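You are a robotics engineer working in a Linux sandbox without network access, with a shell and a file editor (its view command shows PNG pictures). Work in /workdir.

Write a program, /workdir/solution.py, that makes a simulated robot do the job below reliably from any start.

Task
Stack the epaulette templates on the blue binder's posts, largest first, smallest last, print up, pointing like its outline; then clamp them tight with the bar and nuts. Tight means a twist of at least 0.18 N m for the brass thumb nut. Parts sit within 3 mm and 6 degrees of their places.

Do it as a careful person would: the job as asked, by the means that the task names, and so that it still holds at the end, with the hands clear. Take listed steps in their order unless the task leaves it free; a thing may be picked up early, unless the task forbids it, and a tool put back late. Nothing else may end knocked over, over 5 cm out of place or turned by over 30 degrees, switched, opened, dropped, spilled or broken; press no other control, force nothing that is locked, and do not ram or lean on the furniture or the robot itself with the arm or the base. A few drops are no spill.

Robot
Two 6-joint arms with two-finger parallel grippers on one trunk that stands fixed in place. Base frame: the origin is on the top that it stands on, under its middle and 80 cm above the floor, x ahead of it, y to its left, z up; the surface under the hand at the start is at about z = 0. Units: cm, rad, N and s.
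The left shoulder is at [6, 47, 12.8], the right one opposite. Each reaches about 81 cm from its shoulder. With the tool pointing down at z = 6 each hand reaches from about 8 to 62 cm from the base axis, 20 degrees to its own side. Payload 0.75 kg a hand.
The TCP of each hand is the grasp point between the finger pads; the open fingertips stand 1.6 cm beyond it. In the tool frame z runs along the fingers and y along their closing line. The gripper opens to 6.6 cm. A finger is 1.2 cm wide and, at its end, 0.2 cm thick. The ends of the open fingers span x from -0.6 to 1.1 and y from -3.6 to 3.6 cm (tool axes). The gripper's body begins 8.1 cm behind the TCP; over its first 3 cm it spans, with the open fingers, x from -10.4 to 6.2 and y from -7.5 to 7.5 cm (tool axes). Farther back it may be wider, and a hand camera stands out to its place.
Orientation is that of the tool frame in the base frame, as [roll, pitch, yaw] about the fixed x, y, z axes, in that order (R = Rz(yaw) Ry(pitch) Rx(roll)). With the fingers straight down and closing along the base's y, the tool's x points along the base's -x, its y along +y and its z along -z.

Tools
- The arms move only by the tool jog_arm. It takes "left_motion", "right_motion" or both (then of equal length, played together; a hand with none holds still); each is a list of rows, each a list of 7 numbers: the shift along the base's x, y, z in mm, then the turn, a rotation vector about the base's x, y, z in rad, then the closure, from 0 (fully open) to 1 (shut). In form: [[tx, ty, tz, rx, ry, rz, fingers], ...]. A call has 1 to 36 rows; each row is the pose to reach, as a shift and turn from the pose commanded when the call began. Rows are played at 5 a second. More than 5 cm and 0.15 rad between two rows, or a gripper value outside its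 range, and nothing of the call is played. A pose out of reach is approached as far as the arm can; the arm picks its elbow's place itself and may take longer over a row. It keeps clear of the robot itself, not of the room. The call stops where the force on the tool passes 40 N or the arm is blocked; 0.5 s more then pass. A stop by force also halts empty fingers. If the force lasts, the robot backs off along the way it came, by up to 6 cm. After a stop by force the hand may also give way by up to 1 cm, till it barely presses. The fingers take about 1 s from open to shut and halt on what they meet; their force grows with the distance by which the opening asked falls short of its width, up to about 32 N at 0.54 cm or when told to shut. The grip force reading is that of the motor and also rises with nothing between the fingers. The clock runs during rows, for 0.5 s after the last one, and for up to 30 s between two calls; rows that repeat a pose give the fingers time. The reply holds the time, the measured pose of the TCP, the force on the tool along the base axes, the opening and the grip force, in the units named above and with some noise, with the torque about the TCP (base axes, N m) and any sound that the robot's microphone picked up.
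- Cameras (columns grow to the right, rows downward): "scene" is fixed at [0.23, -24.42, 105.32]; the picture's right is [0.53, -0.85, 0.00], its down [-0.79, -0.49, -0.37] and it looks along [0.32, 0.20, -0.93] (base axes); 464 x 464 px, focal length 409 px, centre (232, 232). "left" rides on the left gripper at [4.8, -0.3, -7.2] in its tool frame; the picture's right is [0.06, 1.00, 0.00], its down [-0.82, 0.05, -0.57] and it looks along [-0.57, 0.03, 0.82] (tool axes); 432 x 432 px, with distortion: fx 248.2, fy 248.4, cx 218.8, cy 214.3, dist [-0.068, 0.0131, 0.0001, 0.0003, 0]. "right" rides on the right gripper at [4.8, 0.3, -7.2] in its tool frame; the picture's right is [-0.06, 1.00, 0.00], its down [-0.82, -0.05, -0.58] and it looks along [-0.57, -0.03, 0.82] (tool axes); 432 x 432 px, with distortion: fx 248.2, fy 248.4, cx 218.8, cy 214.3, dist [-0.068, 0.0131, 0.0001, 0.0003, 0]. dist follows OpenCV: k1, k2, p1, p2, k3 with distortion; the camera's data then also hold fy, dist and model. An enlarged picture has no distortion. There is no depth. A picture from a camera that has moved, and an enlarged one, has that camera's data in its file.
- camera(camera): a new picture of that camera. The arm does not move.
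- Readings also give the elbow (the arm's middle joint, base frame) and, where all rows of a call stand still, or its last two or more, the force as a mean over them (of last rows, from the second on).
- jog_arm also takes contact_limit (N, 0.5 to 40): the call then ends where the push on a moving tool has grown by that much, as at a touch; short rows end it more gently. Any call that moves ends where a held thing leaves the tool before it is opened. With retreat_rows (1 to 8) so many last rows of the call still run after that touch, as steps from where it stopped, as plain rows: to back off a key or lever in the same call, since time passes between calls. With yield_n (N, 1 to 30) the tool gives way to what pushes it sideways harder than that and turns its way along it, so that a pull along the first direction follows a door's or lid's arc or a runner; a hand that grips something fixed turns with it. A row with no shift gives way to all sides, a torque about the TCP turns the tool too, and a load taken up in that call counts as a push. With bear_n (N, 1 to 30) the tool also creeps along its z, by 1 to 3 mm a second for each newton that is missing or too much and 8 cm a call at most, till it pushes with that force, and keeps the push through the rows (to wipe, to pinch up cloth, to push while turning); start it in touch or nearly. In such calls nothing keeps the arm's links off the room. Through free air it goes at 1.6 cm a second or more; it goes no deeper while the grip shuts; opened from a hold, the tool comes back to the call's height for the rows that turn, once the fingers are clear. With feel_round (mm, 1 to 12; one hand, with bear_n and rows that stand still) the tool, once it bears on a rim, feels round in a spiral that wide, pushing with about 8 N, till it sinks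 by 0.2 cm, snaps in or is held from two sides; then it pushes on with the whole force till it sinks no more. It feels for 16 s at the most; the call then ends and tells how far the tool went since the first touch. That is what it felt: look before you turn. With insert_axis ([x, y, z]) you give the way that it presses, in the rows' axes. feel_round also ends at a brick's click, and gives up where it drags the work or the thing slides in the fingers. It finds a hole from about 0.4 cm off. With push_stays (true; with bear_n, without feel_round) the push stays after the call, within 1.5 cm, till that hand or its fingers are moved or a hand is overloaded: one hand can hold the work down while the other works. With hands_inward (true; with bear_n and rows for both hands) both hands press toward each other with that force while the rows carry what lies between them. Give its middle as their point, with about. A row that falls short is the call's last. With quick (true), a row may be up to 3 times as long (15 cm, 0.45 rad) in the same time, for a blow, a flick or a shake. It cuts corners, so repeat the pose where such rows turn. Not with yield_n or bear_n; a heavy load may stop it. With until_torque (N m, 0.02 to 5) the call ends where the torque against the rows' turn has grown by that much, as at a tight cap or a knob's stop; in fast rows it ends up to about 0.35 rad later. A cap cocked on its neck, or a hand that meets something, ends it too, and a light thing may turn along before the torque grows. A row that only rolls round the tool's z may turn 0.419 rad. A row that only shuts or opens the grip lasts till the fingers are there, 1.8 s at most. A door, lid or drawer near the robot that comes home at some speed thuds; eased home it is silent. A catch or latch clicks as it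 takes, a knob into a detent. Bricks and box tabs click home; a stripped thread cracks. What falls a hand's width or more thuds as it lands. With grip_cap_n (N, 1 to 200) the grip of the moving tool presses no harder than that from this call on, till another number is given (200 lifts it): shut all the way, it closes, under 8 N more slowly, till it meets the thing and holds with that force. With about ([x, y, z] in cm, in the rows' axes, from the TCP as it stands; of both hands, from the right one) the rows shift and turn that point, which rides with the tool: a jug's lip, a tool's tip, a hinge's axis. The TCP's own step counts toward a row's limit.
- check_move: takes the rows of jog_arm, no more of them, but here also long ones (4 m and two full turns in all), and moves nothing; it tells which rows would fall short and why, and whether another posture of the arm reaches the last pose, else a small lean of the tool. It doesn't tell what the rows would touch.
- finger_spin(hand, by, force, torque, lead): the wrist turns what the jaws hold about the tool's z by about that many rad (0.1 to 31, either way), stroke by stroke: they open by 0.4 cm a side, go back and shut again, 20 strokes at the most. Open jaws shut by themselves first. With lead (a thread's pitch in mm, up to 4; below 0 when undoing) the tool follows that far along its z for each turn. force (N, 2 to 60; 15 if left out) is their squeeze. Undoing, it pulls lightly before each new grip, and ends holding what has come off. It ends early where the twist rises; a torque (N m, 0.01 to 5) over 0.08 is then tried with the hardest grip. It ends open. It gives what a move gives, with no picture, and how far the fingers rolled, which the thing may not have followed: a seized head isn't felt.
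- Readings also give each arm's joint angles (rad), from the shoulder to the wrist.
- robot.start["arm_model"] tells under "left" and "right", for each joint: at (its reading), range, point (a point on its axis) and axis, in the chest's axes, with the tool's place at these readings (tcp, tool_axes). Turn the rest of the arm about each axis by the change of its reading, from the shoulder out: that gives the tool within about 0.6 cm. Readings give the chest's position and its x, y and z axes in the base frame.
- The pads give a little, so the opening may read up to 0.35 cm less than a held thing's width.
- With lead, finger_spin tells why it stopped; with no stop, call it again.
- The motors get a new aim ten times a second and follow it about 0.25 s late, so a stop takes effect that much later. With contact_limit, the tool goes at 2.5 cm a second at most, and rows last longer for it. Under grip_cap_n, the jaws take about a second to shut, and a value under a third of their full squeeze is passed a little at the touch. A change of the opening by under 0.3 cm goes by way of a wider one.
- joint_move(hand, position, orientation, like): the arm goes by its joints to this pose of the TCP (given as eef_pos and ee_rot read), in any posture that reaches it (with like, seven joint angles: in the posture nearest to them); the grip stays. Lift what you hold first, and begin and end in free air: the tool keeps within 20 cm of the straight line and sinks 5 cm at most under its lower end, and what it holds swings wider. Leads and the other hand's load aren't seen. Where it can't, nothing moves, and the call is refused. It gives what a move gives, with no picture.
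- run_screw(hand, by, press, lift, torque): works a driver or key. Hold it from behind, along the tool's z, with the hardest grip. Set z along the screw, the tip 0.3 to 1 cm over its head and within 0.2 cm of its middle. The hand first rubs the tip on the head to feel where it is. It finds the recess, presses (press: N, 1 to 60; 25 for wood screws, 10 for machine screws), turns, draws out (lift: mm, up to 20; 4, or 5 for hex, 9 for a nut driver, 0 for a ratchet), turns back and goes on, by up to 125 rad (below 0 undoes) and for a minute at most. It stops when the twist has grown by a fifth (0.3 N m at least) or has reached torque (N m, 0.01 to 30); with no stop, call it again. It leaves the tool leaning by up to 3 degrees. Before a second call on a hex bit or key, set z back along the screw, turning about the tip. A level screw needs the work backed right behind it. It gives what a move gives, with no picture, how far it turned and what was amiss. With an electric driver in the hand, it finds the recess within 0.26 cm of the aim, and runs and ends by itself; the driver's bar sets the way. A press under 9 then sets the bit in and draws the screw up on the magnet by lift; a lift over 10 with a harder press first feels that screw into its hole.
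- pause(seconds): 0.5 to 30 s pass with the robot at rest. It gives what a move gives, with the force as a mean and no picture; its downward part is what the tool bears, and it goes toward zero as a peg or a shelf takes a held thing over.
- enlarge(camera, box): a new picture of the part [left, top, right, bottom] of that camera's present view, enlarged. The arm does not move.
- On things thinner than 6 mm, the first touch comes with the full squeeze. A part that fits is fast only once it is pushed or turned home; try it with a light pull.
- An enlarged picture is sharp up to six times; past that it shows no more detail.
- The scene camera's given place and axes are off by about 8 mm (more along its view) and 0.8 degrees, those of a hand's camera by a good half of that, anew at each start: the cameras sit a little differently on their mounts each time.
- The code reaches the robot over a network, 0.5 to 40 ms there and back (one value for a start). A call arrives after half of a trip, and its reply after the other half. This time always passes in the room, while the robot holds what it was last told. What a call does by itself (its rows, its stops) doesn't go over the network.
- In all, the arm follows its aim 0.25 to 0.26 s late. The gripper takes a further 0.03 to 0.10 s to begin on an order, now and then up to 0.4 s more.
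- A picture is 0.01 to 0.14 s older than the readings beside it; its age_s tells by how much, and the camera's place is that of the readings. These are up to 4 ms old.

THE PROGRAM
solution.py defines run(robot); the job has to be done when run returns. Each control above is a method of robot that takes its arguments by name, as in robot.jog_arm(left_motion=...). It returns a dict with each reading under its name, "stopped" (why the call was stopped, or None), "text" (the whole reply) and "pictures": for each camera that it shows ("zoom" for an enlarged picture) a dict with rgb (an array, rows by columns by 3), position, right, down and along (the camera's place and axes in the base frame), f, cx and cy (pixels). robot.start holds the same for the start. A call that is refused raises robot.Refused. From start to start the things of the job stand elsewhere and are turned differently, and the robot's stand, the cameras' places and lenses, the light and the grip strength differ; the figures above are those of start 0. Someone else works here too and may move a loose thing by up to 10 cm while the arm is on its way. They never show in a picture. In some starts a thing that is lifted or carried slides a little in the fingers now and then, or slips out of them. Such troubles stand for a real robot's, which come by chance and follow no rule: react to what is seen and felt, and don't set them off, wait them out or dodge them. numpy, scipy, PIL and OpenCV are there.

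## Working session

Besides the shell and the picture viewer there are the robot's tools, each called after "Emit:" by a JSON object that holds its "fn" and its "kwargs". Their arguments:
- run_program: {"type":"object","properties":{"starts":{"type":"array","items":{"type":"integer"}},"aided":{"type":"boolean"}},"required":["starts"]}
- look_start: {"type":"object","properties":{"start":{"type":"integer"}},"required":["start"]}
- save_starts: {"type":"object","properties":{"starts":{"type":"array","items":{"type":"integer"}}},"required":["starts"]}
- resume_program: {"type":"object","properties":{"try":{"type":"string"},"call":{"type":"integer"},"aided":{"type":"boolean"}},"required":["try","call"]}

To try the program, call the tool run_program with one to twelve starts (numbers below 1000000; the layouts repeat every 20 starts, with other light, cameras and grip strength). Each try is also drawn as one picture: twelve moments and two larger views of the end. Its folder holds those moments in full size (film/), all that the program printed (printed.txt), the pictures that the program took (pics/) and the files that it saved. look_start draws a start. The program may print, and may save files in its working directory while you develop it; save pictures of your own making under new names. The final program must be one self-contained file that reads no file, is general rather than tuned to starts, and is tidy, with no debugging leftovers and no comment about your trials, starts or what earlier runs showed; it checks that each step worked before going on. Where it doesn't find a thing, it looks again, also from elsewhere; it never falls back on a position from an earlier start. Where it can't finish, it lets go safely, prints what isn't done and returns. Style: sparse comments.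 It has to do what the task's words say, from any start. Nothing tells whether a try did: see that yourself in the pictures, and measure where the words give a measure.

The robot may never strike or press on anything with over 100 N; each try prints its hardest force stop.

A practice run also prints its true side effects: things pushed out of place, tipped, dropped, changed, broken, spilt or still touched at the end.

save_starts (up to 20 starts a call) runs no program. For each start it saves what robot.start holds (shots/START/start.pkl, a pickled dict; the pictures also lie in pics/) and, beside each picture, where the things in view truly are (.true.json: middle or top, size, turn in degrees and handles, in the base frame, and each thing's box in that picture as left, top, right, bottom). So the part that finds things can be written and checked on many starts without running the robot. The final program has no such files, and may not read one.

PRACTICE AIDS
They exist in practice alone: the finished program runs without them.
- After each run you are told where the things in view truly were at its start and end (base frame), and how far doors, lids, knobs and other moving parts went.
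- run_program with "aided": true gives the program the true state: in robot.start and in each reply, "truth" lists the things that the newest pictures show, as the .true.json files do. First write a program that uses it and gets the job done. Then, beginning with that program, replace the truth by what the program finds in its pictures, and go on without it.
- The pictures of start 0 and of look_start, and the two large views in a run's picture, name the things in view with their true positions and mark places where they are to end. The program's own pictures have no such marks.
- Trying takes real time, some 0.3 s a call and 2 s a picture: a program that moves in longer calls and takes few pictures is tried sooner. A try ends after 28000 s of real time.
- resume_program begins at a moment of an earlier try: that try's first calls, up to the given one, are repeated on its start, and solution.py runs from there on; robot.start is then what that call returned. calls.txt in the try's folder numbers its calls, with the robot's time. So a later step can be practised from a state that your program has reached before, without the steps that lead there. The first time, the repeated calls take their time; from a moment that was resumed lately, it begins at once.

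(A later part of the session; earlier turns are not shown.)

```bash
cd /workdir && cat src/c_vision.py
```

```text
# ---------------------------------------------------------------- pictures

class Fit:
    def __init__(self, pose, covariance, support, seen):
        self.pose, self.covariance = pose, covariance
        self.support, self.seen = support, seen

    def good(self, support=0.7, seen=0.5):
        return bool(self.support >= support and self.seen >= seen)


class View:
    """A picture with the pose of its camera."""

    def __init__(self, picture, pose=None):
        self.rgb = np.asarray(picture["rgb"], np.float32)
        if pose is None:
            axes = np.array([picture["right"], picture["down"], picture["along"]], float).T
            pose = Pose(picture["position"], Rotation.from_matrix(axes).as_matrix())
        self.pose = pose
        self.focal = np.array([picture["f"], picture.get("fy") or picture["f"]], float)
        self.centre = np.array([picture["cx"], picture["cy"]]) - 0.5
        self.dist = picture["dist"] if picture.get("dist") is not None else np.zeros(5)
        self.clear = np.zeros(self.rgb.shape[:2], np.uint8)
        self.clear[3:-3, 3:-3] = 1

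    def within(self, frame):
        """The same picture, with places reckoned in another frame."""
        view = copy(self)
        view.pose = frame.inv() @ self.pose
        return view

    def project(self, points):
        c = (np.asarray(points, float) - self.pose.p) @ self.pose.R
        xy = np.clip(c[..., :2] / np.maximum(c[..., 2:], 0.1), -2, 2)
        x, y = xy[..., 0], xy[..., 1]
        k1, k2, p1, p2, k3 = self.dist
        r = x * x + y * y
        g = 1 + r * (k1 + r * (k2 + r * k3))
        bent = np.stack([x * g + 2 * p1 * x * y + p2 * (r + 2 * x * x),
                         y * g + p1 * (r + 2 * y * y) + 2 * p2 * x * y], -1)
        return bent * self.focal + self.centre

    def slid_to(self, point, z):
        """The point at height z that the camera sees in the same direction."""
        sight = point - self.pose.p
        return point + sight * (z - point[2]) / sight[2]

    def hide(self, points):
        cv2.fillConvexPoly(self.clear, cv2.convexHull(np.round(self.project(points)).astype(np.int32)), 0)

    def hide_fingers(self, tool, width):
        for side in (-1, 1):
            c = finger_contour(width - 0.2, side)
            self.hide(tool(np.r_[c + (0.1, 0, 0), [c[1] + 2.5 * (c[0] - c[1]), c[3] + 4.2 * (c[4] - c[3]),
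                                                   (0, 9 * side, -4)]]))

    def shows(self, uv):
        return map_coordinates(self.clear, [uv[..., 1], uv[..., 0]], order=0) > 0

    def colours(self, points):
        uv = self.project(points)
        uv = uv[self.shows(uv)].astype(np.float32)
        return cv2.remap(self.rgb, uv[None], None, cv2.INTER_LINEAR)[0] if len(uv) else np.zeros((1, 3), np.float32)

    def flatten(self, low, high, z, scale):
        """The plane at height z as a picture (columns along x, rows along y), and where it is in view."""
        x, y = np.meshgrid(np.arange(low[0], high[0], 1 / scale), np.arange(low[1], high[1], 1 / scale))
        uv = self.project(np.dstack([x, y, 0 * x + z])).astype(np.float32)
        shrink = self.focal[0] / norm(self.pose.p - (x.mean(), y.mean(), z)) / scale
        rgb = cv2.GaussianBlur(self.rgb, (0, 0), 0.4 * shrink) if shrink > 1.3 else self.rgb
        return (cv2.remap(rgb, uv[..., 0], uv[..., 1], cv2.INTER_LINEAR, borderMode=cv2.BORDER_REPLICATE),
                cv2.remap(self.clear, uv[..., 0], uv[..., 1], cv2.INTER_NEAREST).astype(np.float32))

    def match(self, shape, centre, reach, heights, yaws, scale=10, count=1):
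        """The best (score, pose) pairs for the shape lying level within reach of centre."""
        size = int(np.linalg.norm(shape.points, axis=1).max() * scale) + 2
        low = np.asarray(centre[:2]) - reach - size / scale
        high = np.asarray(centre[:2]) + reach + (size + 1) / scale
        best, choice, choices = -1.0, 0, []
        for z in heights:
            rgb, clear = self.flatten(low, high, z, scale)
            grey, floor = rgb @ shape.mix, 2 + 0.03 * cv2.blur(rgb.mean(2), (9, 9))
            if shape.line:
                ridge = cv2.GaussianBlur(grey, (0, 0), 1.2) - cv2.GaussianBlur(grey, (0, 0), 3)
                fields = [clear * ridge / (np.abs(ridge) + floor)]
            else:
                grey = cv2.GaussianBlur(grey, (0, 0), 0.9)
                fields = [-cv2.Sobel(grey, cv2.CV_32F, a, 1 - a, scale=0.25) for a in (1, 0)]
                gain = clear / (np.hypot(*fields) + 2 * floor)
                fields = [f * gain for f in fields]
            for yaw in yaws:
                R = turn(yaw * UP)
                col, row = np.round((shape.points @ R.T)[:, :2] * scale + size).astype(int).T
                score = 0
                for field, weights in zip(fields, [1.0] if shape.line else (shape.normals @ R.T).T):
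                    kernel = np.zeros((2 * size + 1, 2 * size + 1), np.float32)
                    np.add.at(kernel, (row, col), weights / len(row))
                    score = score + cv2.matchTemplate(field, kernel, cv2.TM_CCORR)
                choice, best = np.where(score > best, len(choices), choice), np.maximum(score, best)
                choices.append((z, yaw))
        found = []
        for _ in range(count):
            _, top, _, spot = cv2.minMaxLoc(best)
            found.append((top, level(*(low + (np.array(spot) + size) / scale), *choices[choice[spot[::-1]]])))
            cv2.circle(best, spot, int(2.4 * scale), -1.0, -1)
        return found

    def edges(self, grey, points, normals, tangents, reach, line):
        """For each model point the nearby image edge: its place, its normal and its contrast."""
        uv = self.project(points)
        along = self.project(points + 0.01 * tangents) - uv
        along /= np.linalg.norm(along, axis=1)[:, None] + 1e-12
        across = np.c_[along[:, 1], -along[:, 0]]
        stretch = 100 * (across * (self.project(points + 0.01 * normals) - uv)).sum(1)
        across *= np.sign(stretch)[:, None]
        s = np.arange(-reach - 6, reach + 6.01, 0.25)
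        spots = uv[:, None, None] + s[:, None, None] * across[:, None, None] \
            + np.arange(-1, 2)[:, None] * along[:, None, None]
        profiles = np.array([map_coordinates(layer, [spots[..., 1], spots[..., 0]], order=1, mode="nearest").mean(2)
                             for layer in np.atleast_3d(grey).transpose(2, 0, 1)])
        profile = profiles[0]
        if len(profiles) > 1:
            response = np.linalg.norm(gaussian_filter1d(profiles, 3, order=1), axis=0) * 10
        elif line:
            sigma = max(3.5, 2 * line * np.median(np.abs(stretch)))
            smooth, side = gaussian_filter1d(profile, sigma), int(2.6 * sigma)
            ridge = smooth - np.maximum(np.roll(smooth, side, 1), np.roll(smooth, -side, 1))
            response = 2 * np.minimum(-gaussian_filter1d(profile, sigma, order=2) * sigma ** 2, ridge)
        else:
            response = -gaussian_filter1d(profile, 3, order=1) * 10
        before, here, after = response[:, 23:-25], response[:, 24:-24], response[:, 25:-23]
        s = s[24:-24]
        rank = here * (here >= before) * (here > after) / (1 + (s / reach) ** 2)
        i = np.arange(len(uv)), rank.argmax(1)
        offset = s[i[1]] + 0.125 * (before[i] - after[i]) / np.minimum(before[i] - 2 * here[i] + after[i], -1e-6)
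        found = rank[i] > 0
        return uv + (offset * found)[:, None] * across, across, here[i] * found

    def fit(self, shape, guess, slack=(0.5, 0.05), reaches=(6, 4, 2.5, 2)):
        """Pose of the shape from its edges; slack is how far the guess may be off along and about its axes."""
        grey, axes = shape.tone(self, guess), np.kron(np.eye(2), guess.R)
        prior = axes @ np.diag(np.repeat(slack, 6 // len(slack)) ** -2.0) @ axes.T
        pose, usable = guess, np.ones(len(shape.points), bool)
        if shape.shiny:
            sight = guess.inv()(self.pose.p) - shape.points
            usable = (sight * shape.normals).sum(1) < 0.04 * sight[:, 2]
        for reach in reaches:
            shown = self.shows(self.project(pose(shape.points))) & usable
            if shown.sum() < 12:
                return Fit(guess, np.linalg.inv(prior), 0.0, 0.0)
            points = shape.points[shown]
            target, across, contrast = self.edges(grey, pose(points), shape.normals[shown] @ pose.R.T,
                                                  shape.tangents[shown] @ pose.R.T, reach, shape.line)
            sharp = contrast > max(5.0, shape.faint * np.percentile(contrast, 75))

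            def misses(at):
                return ((self.project(at(points)) - target) * across).sum(1)

            for spread in np.geomspace(reach / 2, max(reach / 7, 0.3), 5):
                miss = misses(pose)
                jacobian = np.array([misses(pose.nudged(d)) - miss for d in 1e-4 * np.eye(6)]).T / 1e-4
                weight = sharp / (1 + (miss / spread) ** 2) ** 2 / max(spread, 0.5) ** 2
                information = jacobian.T @ (weight[:, None] * jacobian) + prior
                pull = jacobian.T @ (weight * miss) + prior @ pose.minus(guess)
                pose = pose.nudged(-np.linalg.solve(information, pull))
        support = np.mean(sharp & (np.abs(misses(pose)) < 0.4 * reaches[-1]))
        return Fit(pose, np.linalg.inv(information), float(support), shown.sum() / usable.sum())

    def best_fit(self, shape, guesses, slack, reaches=(7, 4, 2.5, 2), enough=0.93):
        best = None
        for guess in guesses:
            fit = self.fit(shape, guess, slack, reaches)
            if best is None or fit.support * (fit.seen > 0.4) > best.support * (best.seen > 0.4) + 0.02:
                best = fit
            if best.good(enough):
                break
        return best



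class Label:
    """The large print between a template's holes, as one view showed it."""
    HALF, SCALE = np.array([2.2, 1.2]), 16

    def __init__(self, view, pose):
        self.ink = self.sample(view, pose, 0)

    def sample(self, view, pose, margin):
        rgb, clear = view.within(pose).flatten(-self.HALF - margin, self.HALF + margin, 0, self.SCALE)
        light = np.log(cv2.GaussianBlur(rgb.mean(2), (0, 0), 0.8) + 10)
        paper = cv2.GaussianBlur(light * clear, (0, 0), 4) / (cv2.GaussianBlur(clear, (0, 0), 4) + 1e-4)
        return (light - paper) * clear

    def find(self, view, pose, margin):
        """How well the print is seen on a face within margin of the pose, and that face's pose."""
        scores = cv2.matchTemplate(self.sample(view, pose, margin), self.ink, cv2.TM_CCORR_NORMED)
        _, likeness, _, spot = cv2.minMaxLoc(scores)
        return likeness, pose @ Pose((*(np.array(spot) / self.SCALE - margin), 0))
```

```bash
cd /workdir && cat src/d_arm.py
```

```text
# ---------------------------------------------------------------- arms

JOINTS = [0, 1, 3, 4, 5, 6]
MAX_SPAN = 58.0
MAX_SAG = 0.05
# How far friction lets each joint trail its command, and how uncertain a small step of it is.
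PLAY = np.array([0.004, 0.012, 0.006, 0.003, 0.0025, 0.004])
JERK = np.array([0.0012, 0.003, 0.003, 0.002, 0.002, 0.002])
# Spread of an arm's unknown errors: joint zeros, sag, base pose, camera mount.
ERROR_SPREAD = np.r_[np.radians([0.9, 0.4, 0.4, 2.5, 1.6, 3.2]), [0.003] * 4,
                     [0.35] * 3, [0.004] * 3, 0.38, 0.38, 0.9, [0.007] * 3]


class Arm:
    """One arm: its kinematics with calibrated errors, and moves that allow for joint friction."""

    def __init__(self, robot, side):
        self.robot, self.side, self.sign = robot, side, 1 if side == "left" else -1
        start, model = robot.start, robot.start["arm_model"][side]
        chest = Pose(start["chest position"], np.array(start["chest axes"], float).T)
        self.zero, self.range = np.array(model["at"])[JOINTS], np.array(model["range"])[JOINTS]
        self.pivots = chest(np.array(model["point"])[JOINTS])
        self.axes = np.array(model["axis"])[JOINTS] @ chest.R.T
        self.axes /= np.linalg.norm(self.axes, axis=1)[:, None]
        self.home = chest @ Pose(model["tcp"], Rotation.from_matrix(np.array(model["tool_axes"]).T).as_matrix())
        self.roll_sign = np.sign(self.axes[5] @ self.home.R[:, 2])
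        self.wrist = self.home.inv()(self.pivots[4])
        self.error = np.zeros(len(ERROR_SPREAD))
        self.play, self.lag = PLAY.copy(), np.zeros(6)
        self.closure = 0.0
        self.read(start)
        self.given_mount = self.chain(self.q)[0].inv() @ View(start["pictures"][side]).pose
        self.command, self.sag, self.adrift = self.q.copy(), np.zeros(6), True

    def anchor(self):
        """Gives the command afresh. After a stop it is known only roughly, and a roll would wobble."""
        pose, angles = self.chain(self.command)[0], np.array(self.reply[self.side + "_joint angles"])
        angles[JOINTS] = self.command
        self.call("joint_move", hand=self.side, position=pose.p.tolist(), like=angles.tolist(),
                  orientation=Rotation.from_matrix(pose.R).as_euler("xyz").tolist())
        self.lag, self.adrift = np.clip(self.command - self.q - self.sag, -self.play, self.play), False

    def call(self, control, **arguments):
        try:
            self.read(getattr(self.robot, control)(**arguments))
        except self.robot.Refused as refusal:
            raise Trouble(f"a move of the {self.side} arm was refused: {refusal}") from None
        return self.reply["stopped"] or ("short of its aim" if "out of reach" in self.reply["text"] else None)

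    def chain(self, q):
        """Tool pose and Jacobian of the ideal arm."""
        link, axes, pivots = Pose(), [], []
        for axis, pivot, angle in zip(self.axes, self.pivots, q - self.zero):
            axes.append(link.R @ axis)
            pivots.append(link(pivot))
            R = turn(axis * angle)
            link = link @ Pose(pivot - R @ pivot, R)
        tool = link @ self.home
        return tool, np.r_[np.cross(axes, tool.p - np.array(pivots)).T, np.array(axes).T]

    def true_chain(self, q, error=None):
        error = self.error if error is None else error
        q = q + error[:6]
        q[1:5] += error[6:10] * self.chain(q)[1][2, 1:5] / 30
        tool, jacobian = self.chain(q)
        return Pose(self.pivots[1]).nudged(error[10:16]) @ Pose(-self.pivots[1]) @ tool, jacobian

    def mount(self, error=None):
        return self.given_mount @ Pose().nudged((self.error if error is None else error)[16:])

    @property
    def tool(self):
        return self.true_chain(self.q)[0]

    @property
    def spin(self):
        """How far the tool is rolled about its z from looking away from the shoulder."""
        return self.q[5] * self.roll_sign

    @property
    def twist(self):
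        """The torque that opposes a positive roll."""
        return -self.torque @ self.tool.R[:, 2]

    def facing(self, point, spin, lean=0.0):
        out = point - self.pivots[1]
        return pointing_down(np.arctan2(out[1], out[0]) - spin, lean)

    def solve(self, pose, q, chain=None):
        for _ in range(40):
            tool, jacobian = (chain or self.true_chain)(q)
            miss = pose.minus(tool)
            if np.abs(miss).max() < 2e-5:
                return q
            step = np.linalg.lstsq(jacobian, miss, rcond=1e-5)[0]
            q = q + step * min(1, 0.5 / np.abs(step[:5]).max())
        return None

    def span(self, pose):
        return norm(pose(self.wrist) - self.pivots[1])

    def posture(self, pose, margin=0.06):
        """Elbow-up joint angles for this tool pose, or None where it is out of reach."""
        if self.span(pose) > MAX_SPAN + 1.5:
            return None
        out = pose(self.wrist) - self.pivots[1]
        q = np.array([np.arctan2(out[1], out[0]) * self.axes[0, 2], 0.2, 1.4, 0, 1.5, 0])
        tool, jacobian = self.true_chain(q)
        q[5] = rotvec(pose.R @ tool.R.T) @ jacobian[3:, 5]
        q = self.solve(pose, q)
        if q is None:
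            return None
        q[5] = (q[5] + np.pi) % (2 * np.pi) - np.pi
        return q if np.all((q > self.range[:, 0] + margin) & (q < self.range[:, 1] - margin)) else None

    def reaches(self, *poses):
        return all(self.span(pose) < MAX_SPAN and self.posture(pose, 0.15) is not None for pose in poses)

    def above(self, pose, height):
        """The pose lifted to that height, and drawn toward the shoulder as far as the reach asks."""
        pose = pose.raised(max(height - pose.p[2], 0))
        out = pose(self.wrist) - self.pivots[1]
        excess = norm(out[:2]) - np.sqrt((MAX_SPAN + 1) ** 2 - out[2] ** 2)
        return Pose(pose.p - max(excess, 0) * out * (1, 1, 0) / norm(out[:2]), pose.R)

    def read(self, reply):
        side = self.side
        tool = Pose(reply[side + "_eef_pos"], Rotation.from_euler("xyz", reply[side + "_ee_rot"]).as_matrix())
        angles = np.array(reply[side + "_joint angles"])[JOINTS]
        q = self.solve(tool, angles, self.chain)
        self.q = angles if q is None else q
        self.force, self.torque = np.array(reply[side + "_force"]), np.array(reply[side + "_torque"])
        self.width, self.reply = reply[side + "_width"], reply

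    def motion(self, rows):
        return {self.side + "_motion": [[*(10 * row[:3]).tolist(), *row[3:].tolist(), self.closure] for row in rows]}

    def play_rows(self, rows, command, **options):
        stopped = self.call("jog_arm", **self.motion(rows), **options)
        self.command = self.q + self.sag if stopped else command
        self.adrift |= bool(stopped)
        return stopped

    def clears_body(self, pose):
        """Whether the robot lets the hand come down to the pose, with some room to spare."""
        inward = (self.pivots[1] - pose.p) * (1, 1, 0)
        high = self.posture(self.above(pose, POST_Z + 4))
        low = self.posture(Pose(pose.p + 0.6 * (inward / norm(inward) - UP), pose.R))
        if high is None or low is None:
            return False
        origin = self.chain(self.command)[0]
        rows = [self.chain(q + self.sag)[0].minus(origin) for q in (*np.linspace(self.q, high, 13)[1:], low)]
        for before, row in zip(rows, rows[1:]):
            if norm((row - before)[3:]) > np.pi:
                row[3:] *= 1 - 2 * np.pi / norm(row[3:])  # The same turn, counted on past half a circle.
        try:
            return "robot's body" not in self.robot.check_move(**self.motion(rows))["text"]
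        except self.robot.Refused:
            return True

    def follow(self, path, rest=0, pressing=False, **options):
        """Plays joint angles. Each joint's command leads it by its friction lag, on the side it moves to."""
        start, lag, last, rows = self.q, self.lag.copy(), self.q.copy(), [np.zeros(6)]
        origin = self.chain(self.command)[0]
        for done, q in enumerate(path):
            if len(rows) > 28 or norm(rows[-1][3:]) > 2.6:
                return self.follow(path[:done], **options) or self.follow(path[done:], rest, pressing, **options)
            moves = np.abs(q - last) > 0.0007
            lag[moves] = (np.sign(q - last) * self.play)[moves]
            last[moves] = q[moves]
            row = self.chain(last + lag + self.sag)[0].minus(origin)
            pieces = int(max(norm((row - rows[-1])[:3]) / 4.8, norm((row - rows[-1])[3:]) / 0.145)) + 1
            rows += list(np.linspace(rows[-1], row, pieces + 1)[1:])
        rows = [0.6 * rows[1], rows[1]] if len(rows) == 2 and rest > 1 else rows[1:]
        stopped = self.play_rows(rows + rows[-1:] * rest, last + lag + self.sag, **options)
        if stopped or pressing:
            self.lag = np.zeros(6) if stopped else lag
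            return stopped
        short = np.where(np.abs(last - start) < 0.05, last - self.q, 0)
        if rest > 1 and np.abs(last - start).max() < 0.05 and norm(self.force) < 8:
            learnt = self.play + 0.12 * np.sign(lag) * short * (lag * self.lag < 0)
            self.play = np.clip(learnt, 0.5 * PLAY, 1.8 * PLAY)
        self.lag = np.clip(lag + short, -self.play, self.play)
        self.sag = np.clip(self.command - self.q - self.lag, -MAX_SAG, MAX_SAG)
        return None

    def relax(self):
        """Takes the friction lag out of the command, so that the joints don't creep."""
        self.lag = np.zeros(6)
        self.follow([self.q])

    def roll(self, angle, step=0.4, rest=0, **options):
        """Turns the tool about its own z, which takes the last joint alone."""
        origin, count = self.chain(self.command)[0], int(abs(angle) / step) + 1
        rows = list(np.outer(np.arange(1, count + 1) / count, np.r_[0, 0, 0, origin.R[:, 2] * angle]))
        command = self.command + np.r_[np.zeros(5), angle * self.roll_sign]
        command = self.solve(origin @ level(0, 0, 0, angle), command, self.chain)
        stopped = self.play_rows(rows + rows[-1:] * rest, command, **options)
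        self.lag = np.clip(self.command - self.q - self.sag, -self.play, self.play)
        return stopped

    def line(self, pose, step=3.0):
        """Joint path that takes the tool straight to the pose."""
        goal = self.posture(pose)
        if goal is None:
            raise Trouble(f"the {self.side} hand cannot reach {np.round(pose.p, 1)}")
        here, path = self.tool, []
        d = pose.minus(here)
        turns = [self.chain(q)[0] for q in np.linspace(self.q, goal, 5)]
        swing = sum(norm(b.minus(a)[3:]) for a, b in zip(turns, turns[1:]))
        count = int(max(norm(d[:3]) / step, swing / 0.1)) + 1
        for s in np.arange(1, count + 1) / count:
            q = self.q + s * (goal - self.q)
            straight = self.solve(Pose(here.p + s * d[:3], self.true_chain(q)[0].R), q)
            path.append(q if straight is None else straight)
        return path

    def move(self, pose, step=3.0, rest=0, **options):
        return self.follow(self.line(pose, step), rest, **options)

    def expect_no(self, stop):
        if stop:
            raise Trouble(f"the {self.side} arm was {stop}")

    def go(self, pose, **options):
        self.expect_no(self.move(pose, **options))

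    def step(self, pose, point=(0, 0, 0), weights=(1, 1, 1, 4, 4, 4), within=0.0, pressing=False):
        """A small step toward the pose, by those joints that will bring the tool's point nearest."""
        tool, jacobian = self.true_chain(self.q)
        arm = tool.R @ point
        jacobian = np.r_[jacobian[:3] + np.cross(jacobian[3:].T, arm).T, jacobian[3:]] * np.c_[list(weights)]
        miss = (pose @ Pose(point)).minus(tool @ Pose(point)) * weights
        best, change = norm(miss) ** 2, None
        if norm(miss) < within:
            return False
        for free in map(np.array, product((False, True), repeat=6)):
            dq = np.zeros(6)
            dq[free] = np.linalg.lstsq(jacobian[:, free], miss, rcond=1e-4)[0] if free.any() else 0
            doubt = free * JERK * np.where(dq * self.lag < 0, 1.5, 1) + 0.05 * np.abs(dq)
            cost = norm(jacobian @ dq - miss) ** 2 + norm(jacobian * doubt) ** 2
            if cost < best - 1e-9:
                best, change = cost, dq
        if change is None:
            return False
        if np.abs(change).max() > 0.06:
            self.go(pose, step=1.0, rest=2, pressing=pressing)
        else:
            self.expect_no(self.follow([self.q + change], 2, pressing))
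        return True

    def wiggle(self, pose, shift):
        """Sweeps the tool to either side of the pose, which presses it on something."""
        poses = [Pose(pose.p + s * shift, pose.R) for s in (0.5, 1, 0.5, 0, -0.5, -1, -0.5, 0)]
        self.expect_no(self.follow([self.solve(pose, self.q) for pose in poses], 2, pressing=True))

    def settle(self, pose, within, tries=4, **options):
        for _ in range(tries):
            if not self.step(pose, within=within, **options):
                break
            print("    trim", mm(self.tool.minus(pose)), self.force)  #DBG
            if norm(self.force) > 12:
                break

    def aim_width(self, width):
        """Sets the opening that the fingers take during the next move."""
        self.closure = float(np.clip(1 - width / 6.6, 0, 1))

    def grip(self, width, rest=1, **options):
        self.aim_width(width)
        return self.roll(0.0, rest=rest, **options)

    def look(self):
        picture = self.robot.camera(camera=self.side)["pictures"][self.side]
        tool = self.tool
        view = View(picture, tool @ self.mount())
        view.hide_fingers(tool, self.width)
        return view


class Calibration:
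    """Least-squares estimate of both arms' errors and the binder's pose from pictures."""

    def __init__(self, arms, binder):
        self.arms, self.first = arms, binder
        self.offset, self.sightings = np.zeros(3), []

    def binder(self, offset=None):
        x, y, yaw = self.offset if offset is None else offset
        return self.first.nudged(np.array([x, y, 0, 0, 0, yaw]))

    def loosen(self):
        """Lets the binder have moved since the sightings so far."""
        self.sightings = [(k, lambda error, _, miss=miss, then=self.offset: miss(error, then), whiten)
                          for k, miss, whiten in self.sightings]

    def add_binder(self, arm, view, fit):
        q, seen = arm.q.copy(), view.pose.inv() @ fit.pose

        def miss(error, offset):
            return (arm.true_chain(q, error)[0] @ arm.mount(error) @ seen).minus(self.binder(offset))

        self.add(arm, miss, fit.covariance + np.diag(np.repeat([0.025, 0.002], 3) ** 2))

    def add_fingers(self, arm, view, fit):
        seen, axes = view.pose.inv() @ fit.pose, np.kron(np.eye(2), fit.pose.R)

        def miss(error, offset):
            return (arm.mount(error) @ seen).minus(Pose())

        self.add(arm, miss, axes.T @ fit.covariance @ axes + np.diag(np.repeat([0.03, 0.01], 3) ** 2))

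    def add(self, arm, miss, covariance):
        self.sightings.append((self.arms.index(arm), miss, np.linalg.inv(np.linalg.cholesky(covariance))))
        n = len(ERROR_SPREAD)
        prior = np.diag(np.r_[2.0, 2.0, 0.2, ERROR_SPREAD, ERROR_SPREAD] ** -2.0)
        x = np.concatenate([self.offset] + [a.error for a in self.arms])
        for _ in range(3 if len(self.sightings) < 16 else 1):
            information, pull = prior.copy(), prior @ x
            for k, misses, whiten in self.sightings:
                own = np.r_[0:3, 3 + k * n:3 + (k + 1) * n]
                values = np.array([misses(y[3:], y[:3]) for y in x[own] + 1e-5 * np.eye(n + 4, n + 3, -1)]) @ whiten.T
                jacobian = (values[1:] - values[0]) / 1e-5
                weight = 1 / max(1.0, norm(values[0]) / 5) if misses is not miss else 1.0
                information[np.ix_(own, own)] += weight * jacobian @ jacobian.T
                pull[own] += weight * jacobian @ values[0]
            x = x - np.linalg.solve(information, pull)
        self.offset = x[:3]
        for k, a in enumerate(self.arms):
            a.error = x[3 + k * n:3 + (k + 1) * n]
```

```bash
cd /workdir && cat src/e_find.py
```

```text
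# ---------------------------------------------------------------- finding things

TABLE_TILES = [(x, y) for x in (22, 50) for y in (6, 34, -22)]
TILE_REACH = 15.0
CLOSE_TILES = [(x, y) for y in (0, 18, -18, 34, -34) for x in (34, 18, 50)]
ALL_ROUND = np.radians(np.arange(0, 360, 4))
NUT_HEIGHTS = (BOARD_Z + NUT_HEIGHT, NUT_HEIGHT)


def around(value, spread, count):
    return value + np.linspace(-spread, spread, count)


def match_near(view, shape, guess, reach, heights, yaws):
    """The best score and pose of the shape, parallel to the guess and near it."""
    score, pose = view.within(guess).match(shape, (0, 0), reach, heights, yaws)[0]
    return score, guess @ pose


def identify_template(view, guess, slack):
    """Which template lies near the guess, and its fit."""
    fits = [view.fit(shape, match_near(view, shape, guess, 1.2, [0], around(0, 0.06, 5))[1], slack)
            for shape in TEMPLATES]
    k = int(np.argmax([fit.support for fit in fits]))
    return TEMPLATES[k], fits[k]


def fit_askew(view, shape, guess):
    """A flat part that lies near the guess at any slant."""
    frames = [level(*guess.p, guess.yaw) @ Pose(R=turn((roll, pitch, 0)))
              for roll, pitch in product(around(0, 0.6, 5), around(0, 0.5, 5))]
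    hits = [match_near(view, shape, frame, 2.0, (-1, 0, 1, 2), around(0, 0.15, 5)) for frame in frames]
    return view.best_fit(shape, [pose for _, pose in sorted(hits, key=lambda hit: -hit[0])[:6]], (0.5, 0.12))


def spot_flat_parts(view, centre, reach, heights=(1.8,), slack=(0.3, 0.3, 0.3, 0.02, 0.02, 0.05)):
    """The (shape, fit) pairs of the templates and the bar that the view shows."""
    guesses = [hit for k in (1, 4) for hit in view.match(TEMPLATES[k], centre, reach, heights, ALL_ROUND, 5, 6)]
    found = []
    for score, pose in sorted(guesses, key=lambda hit: -hit[0]):
        if score > 0.36 and all(norm((pose.p - fit.pose.p)[:2]) > 3.2 for _, fit in found):
            shape, fit = identify_template(view, pose, slack)
            if fit.good(0.6):
                found.append((shape, fit))
    score, pose = view.match(BAR, centre, reach, np.add(heights, 0.4), ALL_ROUND[:45], 7)[0]
    fit = view.fit(BAR, pose, slack)
    if score > 0.45 and fit.good(0.55):
        found.append((BAR, fit))
    return found


def fit_held(view, shape, pose, may_slide):
    """A flat part between the fingers, where it can have slid along its length and tipped."""
    tips = [Pose((0, 0, z), turn((0, pitch, 0))) for pitch in (0, -0.12, 0.12, -0.25, 0.25) for z in (0, -0.4, 0.4)]
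    slides = [Pose((x, 0, 0)) for x in sorted(np.arange(-8, 9) * 0.4, key=abs)]
    for changes in (tips, slides, tips, slides) if may_slide else (tips,):
        fit = view.best_fit(shape.mark, [pose @ change for change in changes], (0.3, 0.08, 0.25, 0.02, 0.1, 0.015),
                            enough=0.88)
        if fit.good(0.88):
            break
        x, _, z, _, pitch, _ = (pose.inv() @ fit.pose).minus(Pose())
        pose = pose @ Pose((x, 0, z), turn((0, pitch, 0)))
    return fit


def dark_spots(view, centre, reach, z, count):
    """Places on the plane z where something the size of the nut's bore is darker than all round it."""
    scale, low = 8, np.asarray(centre[:2]) - reach - 1
    rgb, clear = view.flatten(low, low + 2 * reach + 2, z, scale)
    light = np.log(cv2.GaussianBlur(rgb.mean(2), (0, 0), 1.0) + 15)
    ring = cv2.circle(np.zeros((13, 13), np.uint8), (6, 6), 6, 1)
    depth = (cv2.erode(light, ring) - light) * cv2.erode(clear, ring) * (cv2.blur(rgb[..., 0], (13, 13)) > 45)
    for _ in range(count):
        _, top, _, spot = cv2.minMaxLoc(depth)
        if top > 0.15:
            yield np.r_[low + np.array(spot) / scale, z]
        cv2.circle(depth, spot, scale, 0.0, -1)


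def fit_nut(view, guesses, slack=(0.4, 0.4, 0.4, 0.003, 0.003, 0.01)):
    pixels = view.focal[0] / norm(guesses[0].p - view.pose.p)
    return view.best_fit(NUT, guesses, slack, np.maximum(pixels * np.array([0.3, 0.2, 0.15, 0.14]), 2), 0.78)


def identify_nut(view, bore, heights):
    """The fit of a nut whose bore is seen at this point: level at one of the heights, or else tilted."""
    sight, points = bore - view.pose.p, [view.slid_to(bore, z) for z in heights]
    fit = max((fit_nut(view, [Pose(p)], (0.3, 0.3, 0.02, 0.003, 0.003, 0.01)) for p in points),
              key=lambda fit: fit.support)
    if fit.support < 0.7:
        guesses = [Pose(points[0], turn(tilt * axis)) for tilt in (0.35, 0.8, 1.2) for axis in circle_edges(0, 1, 8)[0]]
        tilted = fit_nut(view, [g for g in guesses if g.R[:, 2] @ sight < -0.35 * norm(sight)], (0.4, 0.2))
        if tilted.support > fit.support + 0.15:
            return tilted
    return fit


def is_brass(colours):
    red, green, blue = np.median(colours, 0)
    return blue < 0.8 * min(red, green) or min(red, green, blue) > 190


def is_nut(view, fit):
    """A fair fit does where the face is evenly shaded."""
    points = fit.pose(NUT.face)
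    if not (fit.good(0.55, 0.6) and is_brass(view.colours(points))):
        return False
    light = np.log(view.colours(points).mean(1) + 15)
    plane = np.c_[NUT.face[:, :2], np.ones(len(points))][view.shows(view.project(points))]
    return fit.support > 0.7 or np.abs(plane @ np.linalg.lstsq(plane, light, rcond=None)[0] - light).mean() < 0.03


def spot_nuts(view, centre, reach, heights=NUT_HEIGHTS):
    bores = [bore for bore in dark_spots(view, centre, reach, np.mean(heights), 6)
             if is_brass(view.colours(NUT.face + bore))]
    return [(NUT, fit) for fit in (identify_nut(view, bore, heights) for bore in bores) if is_nut(view, fit)]


def merge(sightings):
    """The point that best agrees with (camera, point) pairs, each surer across its sight than along it."""
    sights = [(point - camera) / norm(point - camera) for camera, point in sightings]
    weights = [np.eye(3) - 0.97 * np.outer(sight, sight) for sight in sights]
    return np.linalg.solve(sum(weights), sum(w @ point for w, (_, point) in zip(weights, sightings)))


def roughness(view, points):
    """How much edge the picture shows at these points; a bare surface shows little."""
    light = np.log(cv2.GaussianBlur(view.rgb, (0, 0), 1.5) + 40)
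    slope = np.hypot(cv2.Sobel(light, -1, 1, 0), cv2.Sobel(light, -1, 0, 1)).mean(2) / 8
    uv = view.project(points)
    return np.where(view.shows(uv), map_coordinates(slope, [uv[..., 1], uv[..., 0]], order=1), 0.01)


class SceneCamera:
    def __init__(self, robot):
        self.robot = robot
        self.shift = np.zeros(3)
        self.whole = View(robot.start["pictures"]["scene"])

    def look(self):
        self.whole = View(self.robot.camera(camera="scene")["pictures"]["scene"])
        return self.whole

    def enlarge(self, centre, reach):
        """Enlarged view of a square of the table, or None where that is out of the picture."""
        uv = self.whole.project(np.c_[rectangle(reach, reach) + centre[:2], np.ones(4)] - self.shift)
        rows, columns = self.whole.clear.shape
        low, high = np.maximum(uv.min(0), 0), np.minimum(uv.max(0), (columns, rows))
        if np.any(high - low < 24):
            return None
        reply = self.robot.enlarge(camera="scene", box=[int(v) for v in (*low, *high)])
        view = View(reply["pictures"]["zoom"])
        view.pose = Pose(view.pose.p + self.shift, view.pose.R)
        return view
```

```bash
cd /workdir && cat src/f_job.py
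```

```text
# ---------------------------------------------------------------- the work place

class Spot:
    """Where a part was seen. Only a close look tells the templates' sizes apart for sure."""

    def __init__(self, shape, pose, sure=False):
        self.shape, self.pose, self.sure = shape, pose, sure


class Bench:
    """The arms, the cameras and what they have found."""

    def __init__(self, robot):
        self.arms = [Arm(robot, "left"), Arm(robot, "right")]
        self.scene = SceneCamera(robot)
        self.calibration, self.busy, self.taken_from = None, None, None
        self.spots, self.stacked, self.capped = [], [], []

    @property
    def binder(self):
        return self.calibration.binder()

    @property
    def top(self):
        return PLATE_Z + sum(shape.thickness for shape in self.stacked)

    def on_posts(self, z):
        return self.binder.raised(z - PLATE_Z)

    def post(self, side):
        return self.on_posts(POST_Z)((side * HOLE_X, 0, 0))

    def stack_corners(self):
        heights = np.cumsum([shape.thickness for shape in self.stacked])
        return self.binder([(*corner, z) for shape, z in zip(self.stacked, heights) for corner in shape.corners])

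    def travel(self, arm, pose, rest=0):
        """Goes to the pose, over the posts where the way is long."""
        here = arm.tool
        if norm((pose.p - here.p)[:2]) > 3 or norm(pose.minus(here)[3:]) > 0.4:
            height = max(POST_Z + 4.0, min(pose.p[2], here.p[2]))
            for via in (here, pose):
                above = arm.above(via, height)
                if above.p[2] > via.p[2] + 0.8:
                    arm.go(above)
        arm.go(pose, rest=rest)

    def park(self, arm, wide=False):
        if wide:
            self.travel(arm, Pose((30, 52 * arm.sign, 25), DOWN))
        else:
            self.travel(arm, Pose((28, 44 * arm.sign, 19), pointing_down(np.pi / 2 * arm.sign)))
        if self.busy is arm:
            self.busy = None

    def take_turn(self, arm):
        if self.busy not in (None, arm):
            self.park(self.busy)
        self.busy = arm
        if arm.adrift:
            arm.anchor()

    def can_come_down(self, arm, pose):
        self.take_turn(arm)
        return arm.clears_body(pose)

    def clear_view(self):
        for arm in self.arms:
            if arm.tool.p[1] * arm.sign < 50:
                self.park(arm, wide=True)

    def overlook(self, point, distance):
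        """Brings an open hand to that distance from the point, with its camera above it."""
        arms = sorted(self.arms, key=lambda arm: norm(point - arm.pivots[1]) - 4 * (arm is self.busy))
        for lean, arm, spin in product((0.3, 0.15, 0.45, 0.6), arms, (0, 1, -1, 2, -2, 2.7, -2.7)):
            axes = arm.facing(point, spin, lean)
            pose = Pose(point - distance * axes[:, 2], axes)
            if arm.reaches(pose):
                self.take_turn(arm)
                arm.closure = 0.0
                self.travel(arm, pose, rest=3)
                return arm
        raise Trouble(f"no hand reaches over {np.round(point)}")

    def let_go(self):
        """Frees the busy hand and lifts it. What it still holds goes back where it was taken from."""
        arm = self.busy
        if arm is None:
            return
        if self.taken_from is not None:
            arm.grip(0, rest=3)
            if arm.width > 1:
                try:
                    self.travel(arm, self.taken_from.raised(1.5), rest=1)
                    arm.go(self.taken_from.raised(0.3), step=0.5, rest=1)
                except Trouble:
                    pass
            self.taken_from = None
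        if arm.closure == 1 and arm.width > 1:
            arm.grip(arm.width + 1.4)
        arm.move(arm.above(arm.tool, POST_Z + 4.5))

    def find_binder(self):
        for _ in range(3):
            self.clear_view()
            score, pose = self.scene.look().match(PLATE, (35, 0), np.array([27, 42]), [PLATE_Z],
                                                  np.radians(np.arange(0, 180, 4)), 4)[0]
            if score > 0.45:
                view = self.scene.enlarge(pose.p, 11)
                yaws = np.r_[around(pose.yaw, 0.09, 7), around(pose.yaw + np.pi, 0.09, 7)]
                score, pose = view.match(OUTLINE, pose.p, 1.5, [PLATE_Z], yaws)[0]
                print("binder", score, pose.p, np.degrees(pose.yaw))  #DBG
                if score > 0.3:
                    return pose
        raise Trouble("the binder was not found")

    def sight_binder(self, arm, reach=0.0, moved=False):
        """Looks at the binder's outline and refines the calibration with it."""
        view, guess = arm.look(), self.binder
        plate = copy(view)
        if self.stacked:
            plate.clear = view.clear.copy()
            plate.hide(self.stack_corners())
        fit = plate.fit(OUTLINE, guess)
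        if reach > 0 or not fit.good(0.6):
            heights = around(PLATE_Z, 3.6, 13) if reach > 3 else around(PLATE_Z, 1.2, 5)
            guess = view.match(OUTLINE, guess.p, reach or 3, heights, around(guess.yaw, 0.2, 15))[0][1]
            fit = plate.fit(OUTLINE, plate.fit(OUTLINE, guess, (0.8, 0.08), (12, 9, 6)).pose)
        print(f"  binder {arm.side} {fit.support:.2f} {fit.seen:.2f}", mm(fit.pose.minus(self.binder)))  #DBG
        miss = fit.pose.minus(self.binder)
        found = fit.good(0.6) and (reach > 0 or (abs(miss[2]) < 0.5 and norm(miss[3:5]) < 0.06))
        if found:
            if moved or (self.stacked and norm(miss[:2]) > 0.3):
                self.calibration.loosen()
            self.calibration.add_binder(arm, view, fit)
        return view, found

    def sight_fingers(self, arm):
        """Refines the camera's place on the hand, which is least sure along its view."""
        view = arm.look()
        view.clear[3:-3, 3:-3] = 1
        guesses = [Pose(arm.tool.p + d * view.pose.R[:, 2], arm.tool.R) for d in (0, -1, 1, -2, 2, -3, 3)]
        fit = view.best_fit(Fingers(arm.width), guesses, (0.5, 0.004), (24, 16, 10, 6, 4, 2.5, 2))
        print(f"  fingers {fit.support:.2f}", mm(fit.pose.minus(arm.tool)))  #DBG
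        if fit.good(0.6):
            self.calibration.add_fingers(arm, view, fit)
        return fit.good(0.6)

    def calibrate(self, arm):
        """Looks at the binder from several sides, and from close by once it has been found."""
        self.take_turn(arm)
        arm.closure, sightings, finger_sightings = 0.0, 0, 0
        for height, spin, lean in 2 * [(15, 0, 0.45), (12, -1.3, 0.3), (11.5, -0.6, 0.0), (10.5, 0, 0.3)]:
            for lean in np.arange(lean, 0.81, 0.05):
                axes = pointing_down(arm.sign * np.pi / 2, lean) @ turn(-arm.sign * spin * UP)
                pose = Pose((*self.binder.p[:2], height if sightings else 15), axes)
                if arm.reaches(pose):
                    break
            self.travel(arm, pose, rest=4)
            if finger_sightings < 2:
                finger_sightings += self.sight_fingers(arm)
            sightings += self.sight_binder(arm, 1.5 if sightings else 6.0)[1]
            if sightings == 4:
                break
        if sightings < 2:
            raise Trouble(f"the {arm.side} hand's camera does not find the binder")
        print("  errors", np.degrees(arm.error[:6]).round(1), arm.error[16:19].round(2), self.binder.p.round(2), np.degrees(self.binder.yaw).round(1))  #DBG

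    def prepare(self):
        for arm in self.arms:
            arm.anchor()
        first = self.find_binder()
        self.calibration = Calibration(self.arms, first)
        for arm in self.arms:
            self.calibrate(arm)
        self.scene.shift = self.binder.p - first.p

    def note(self, shape, pose, sure=False):
        """Keeps a sighting, unless a surer one stands for the same thing."""
        same = [spot for spot in self.spots if norm((spot.pose.p - pose.p)[:2]) < 2.0]
        if sure or not any(spot.sure for spot in same):
            print("  noted", shape.name, pose.p, f"{np.degrees(pose.yaw):.0f} {np.degrees(pose.tilt):.0f}", sure) if not same or sure else 0  #DBG
            self.spots = [spot for spot in self.spots if spot not in same] + [Spot(shape, pose, sure)]

    def note_all(self, view, shape, centre, reach, close=False):
        """Notes the parts of the shape's kind that the view shows, but for those on the binder."""
        if shape is NUT:
            found, done = spot_nuts(view, centre, reach), [self.post(side) for side in self.capped]
        else:
            found = spot_flat_parts(view, centre, reach, *[(1.3, 2.1), (0.5, 0.08)] * close)
            done = [self.binder.p] * bool(self.stacked)
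        for other, fit in found:
            if all(norm((fit.pose.p - place)[:2]) > 3 for place in done):
                self.note(other, fit.pose, close and fit.good(0.85))

    def survey(self, shape):
        """Searches the table with the scene camera."""
        self.clear_view()
        for centre in TABLE_TILES:
            view = self.scene.enlarge(centre, TILE_REACH + 6)
            if view is not None:
                self.note_all(view, shape, centre, TILE_REACH)

    def scan(self, shape, centre):
        """Searches a part of the table with a hand's camera."""
        try:
            arm = self.overlook(np.r_[centre, BOARD_Z], 15)
        except Trouble:
            return
        self.note_all(arm.look(), shape, centre, 13, True)

    def likeliest(self, shape):
        def doubt(spot):
            if spot.shape is shape:
                return -spot.sure
            if spot.sure or shape not in TEMPLATES or spot.shape not in TEMPLATES:
                return np.inf
            return abs(TEMPLATES.index(spot.shape) - TEMPLATES.index(shape) + 0.2)

        return min((spot for spot in self.spots if doubt(spot) < 2.5), key=doubt, default=None)

    def candidates(self, shape):
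        """The spots where the part may lie. When they run out, the table is searched again."""
        scans = [partial(self.scan, centre=centre) for centre in CLOSE_TILES]
        for search in [None, self.survey] + scans + [self.survey]:
            if search:
                search(shape)
            for _ in range(8):
                spot = self.likeliest(shape)
                if spot is None:
                    break
                self.spots.remove(spot)
                yield spot
        raise Lost(f"the {shape.name} was not found")

    def grasp(self, arm, shape, pose, up=UP):
        """Sets the open fingers down round a part and shuts them."""
        arm.settle(Pose(pose.p + 0.4 * up, pose.R), 0.3, 2)
        arm.settle(pose, 0.12, 3)
        print("  at grasp", mm(arm.tool.minus(pose)), arm.force)  #DBG
        self.taken_from = arm.tool
        arm.grip(0, grip_cap_n=200)
        print("  width", arm.width, shape.width, arm.reply[arm.side + "_finger_force"])  #DBG
        if abs(arm.width - shape.width) > 0.6:
            raise Trouble(f"the fingers missed the {shape.name}")

    def release(self, arm):
        arm.grip(arm.width + 1.5)
        self.taken_from = None

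    def lower_past(self, arm, touching, point, lever, gaps):
        """Lowers the hand past the pose where what it holds could come to rest on the posts."""
        options = dict(point=point, weights=(1, 1, 1, 3, 3, lever))
        arm.settle(touching.raised(0.4), 0.1, 3, **options)
        for gap in gaps:
            arm.step(touching.raised(gap), pressing=gap < 0, **options)
            print(f"  gap {gap}", mm((arm.tool @ Pose(point)).minus(touching.raised(gap) @ Pose(point))), arm.force)  #DBG
```

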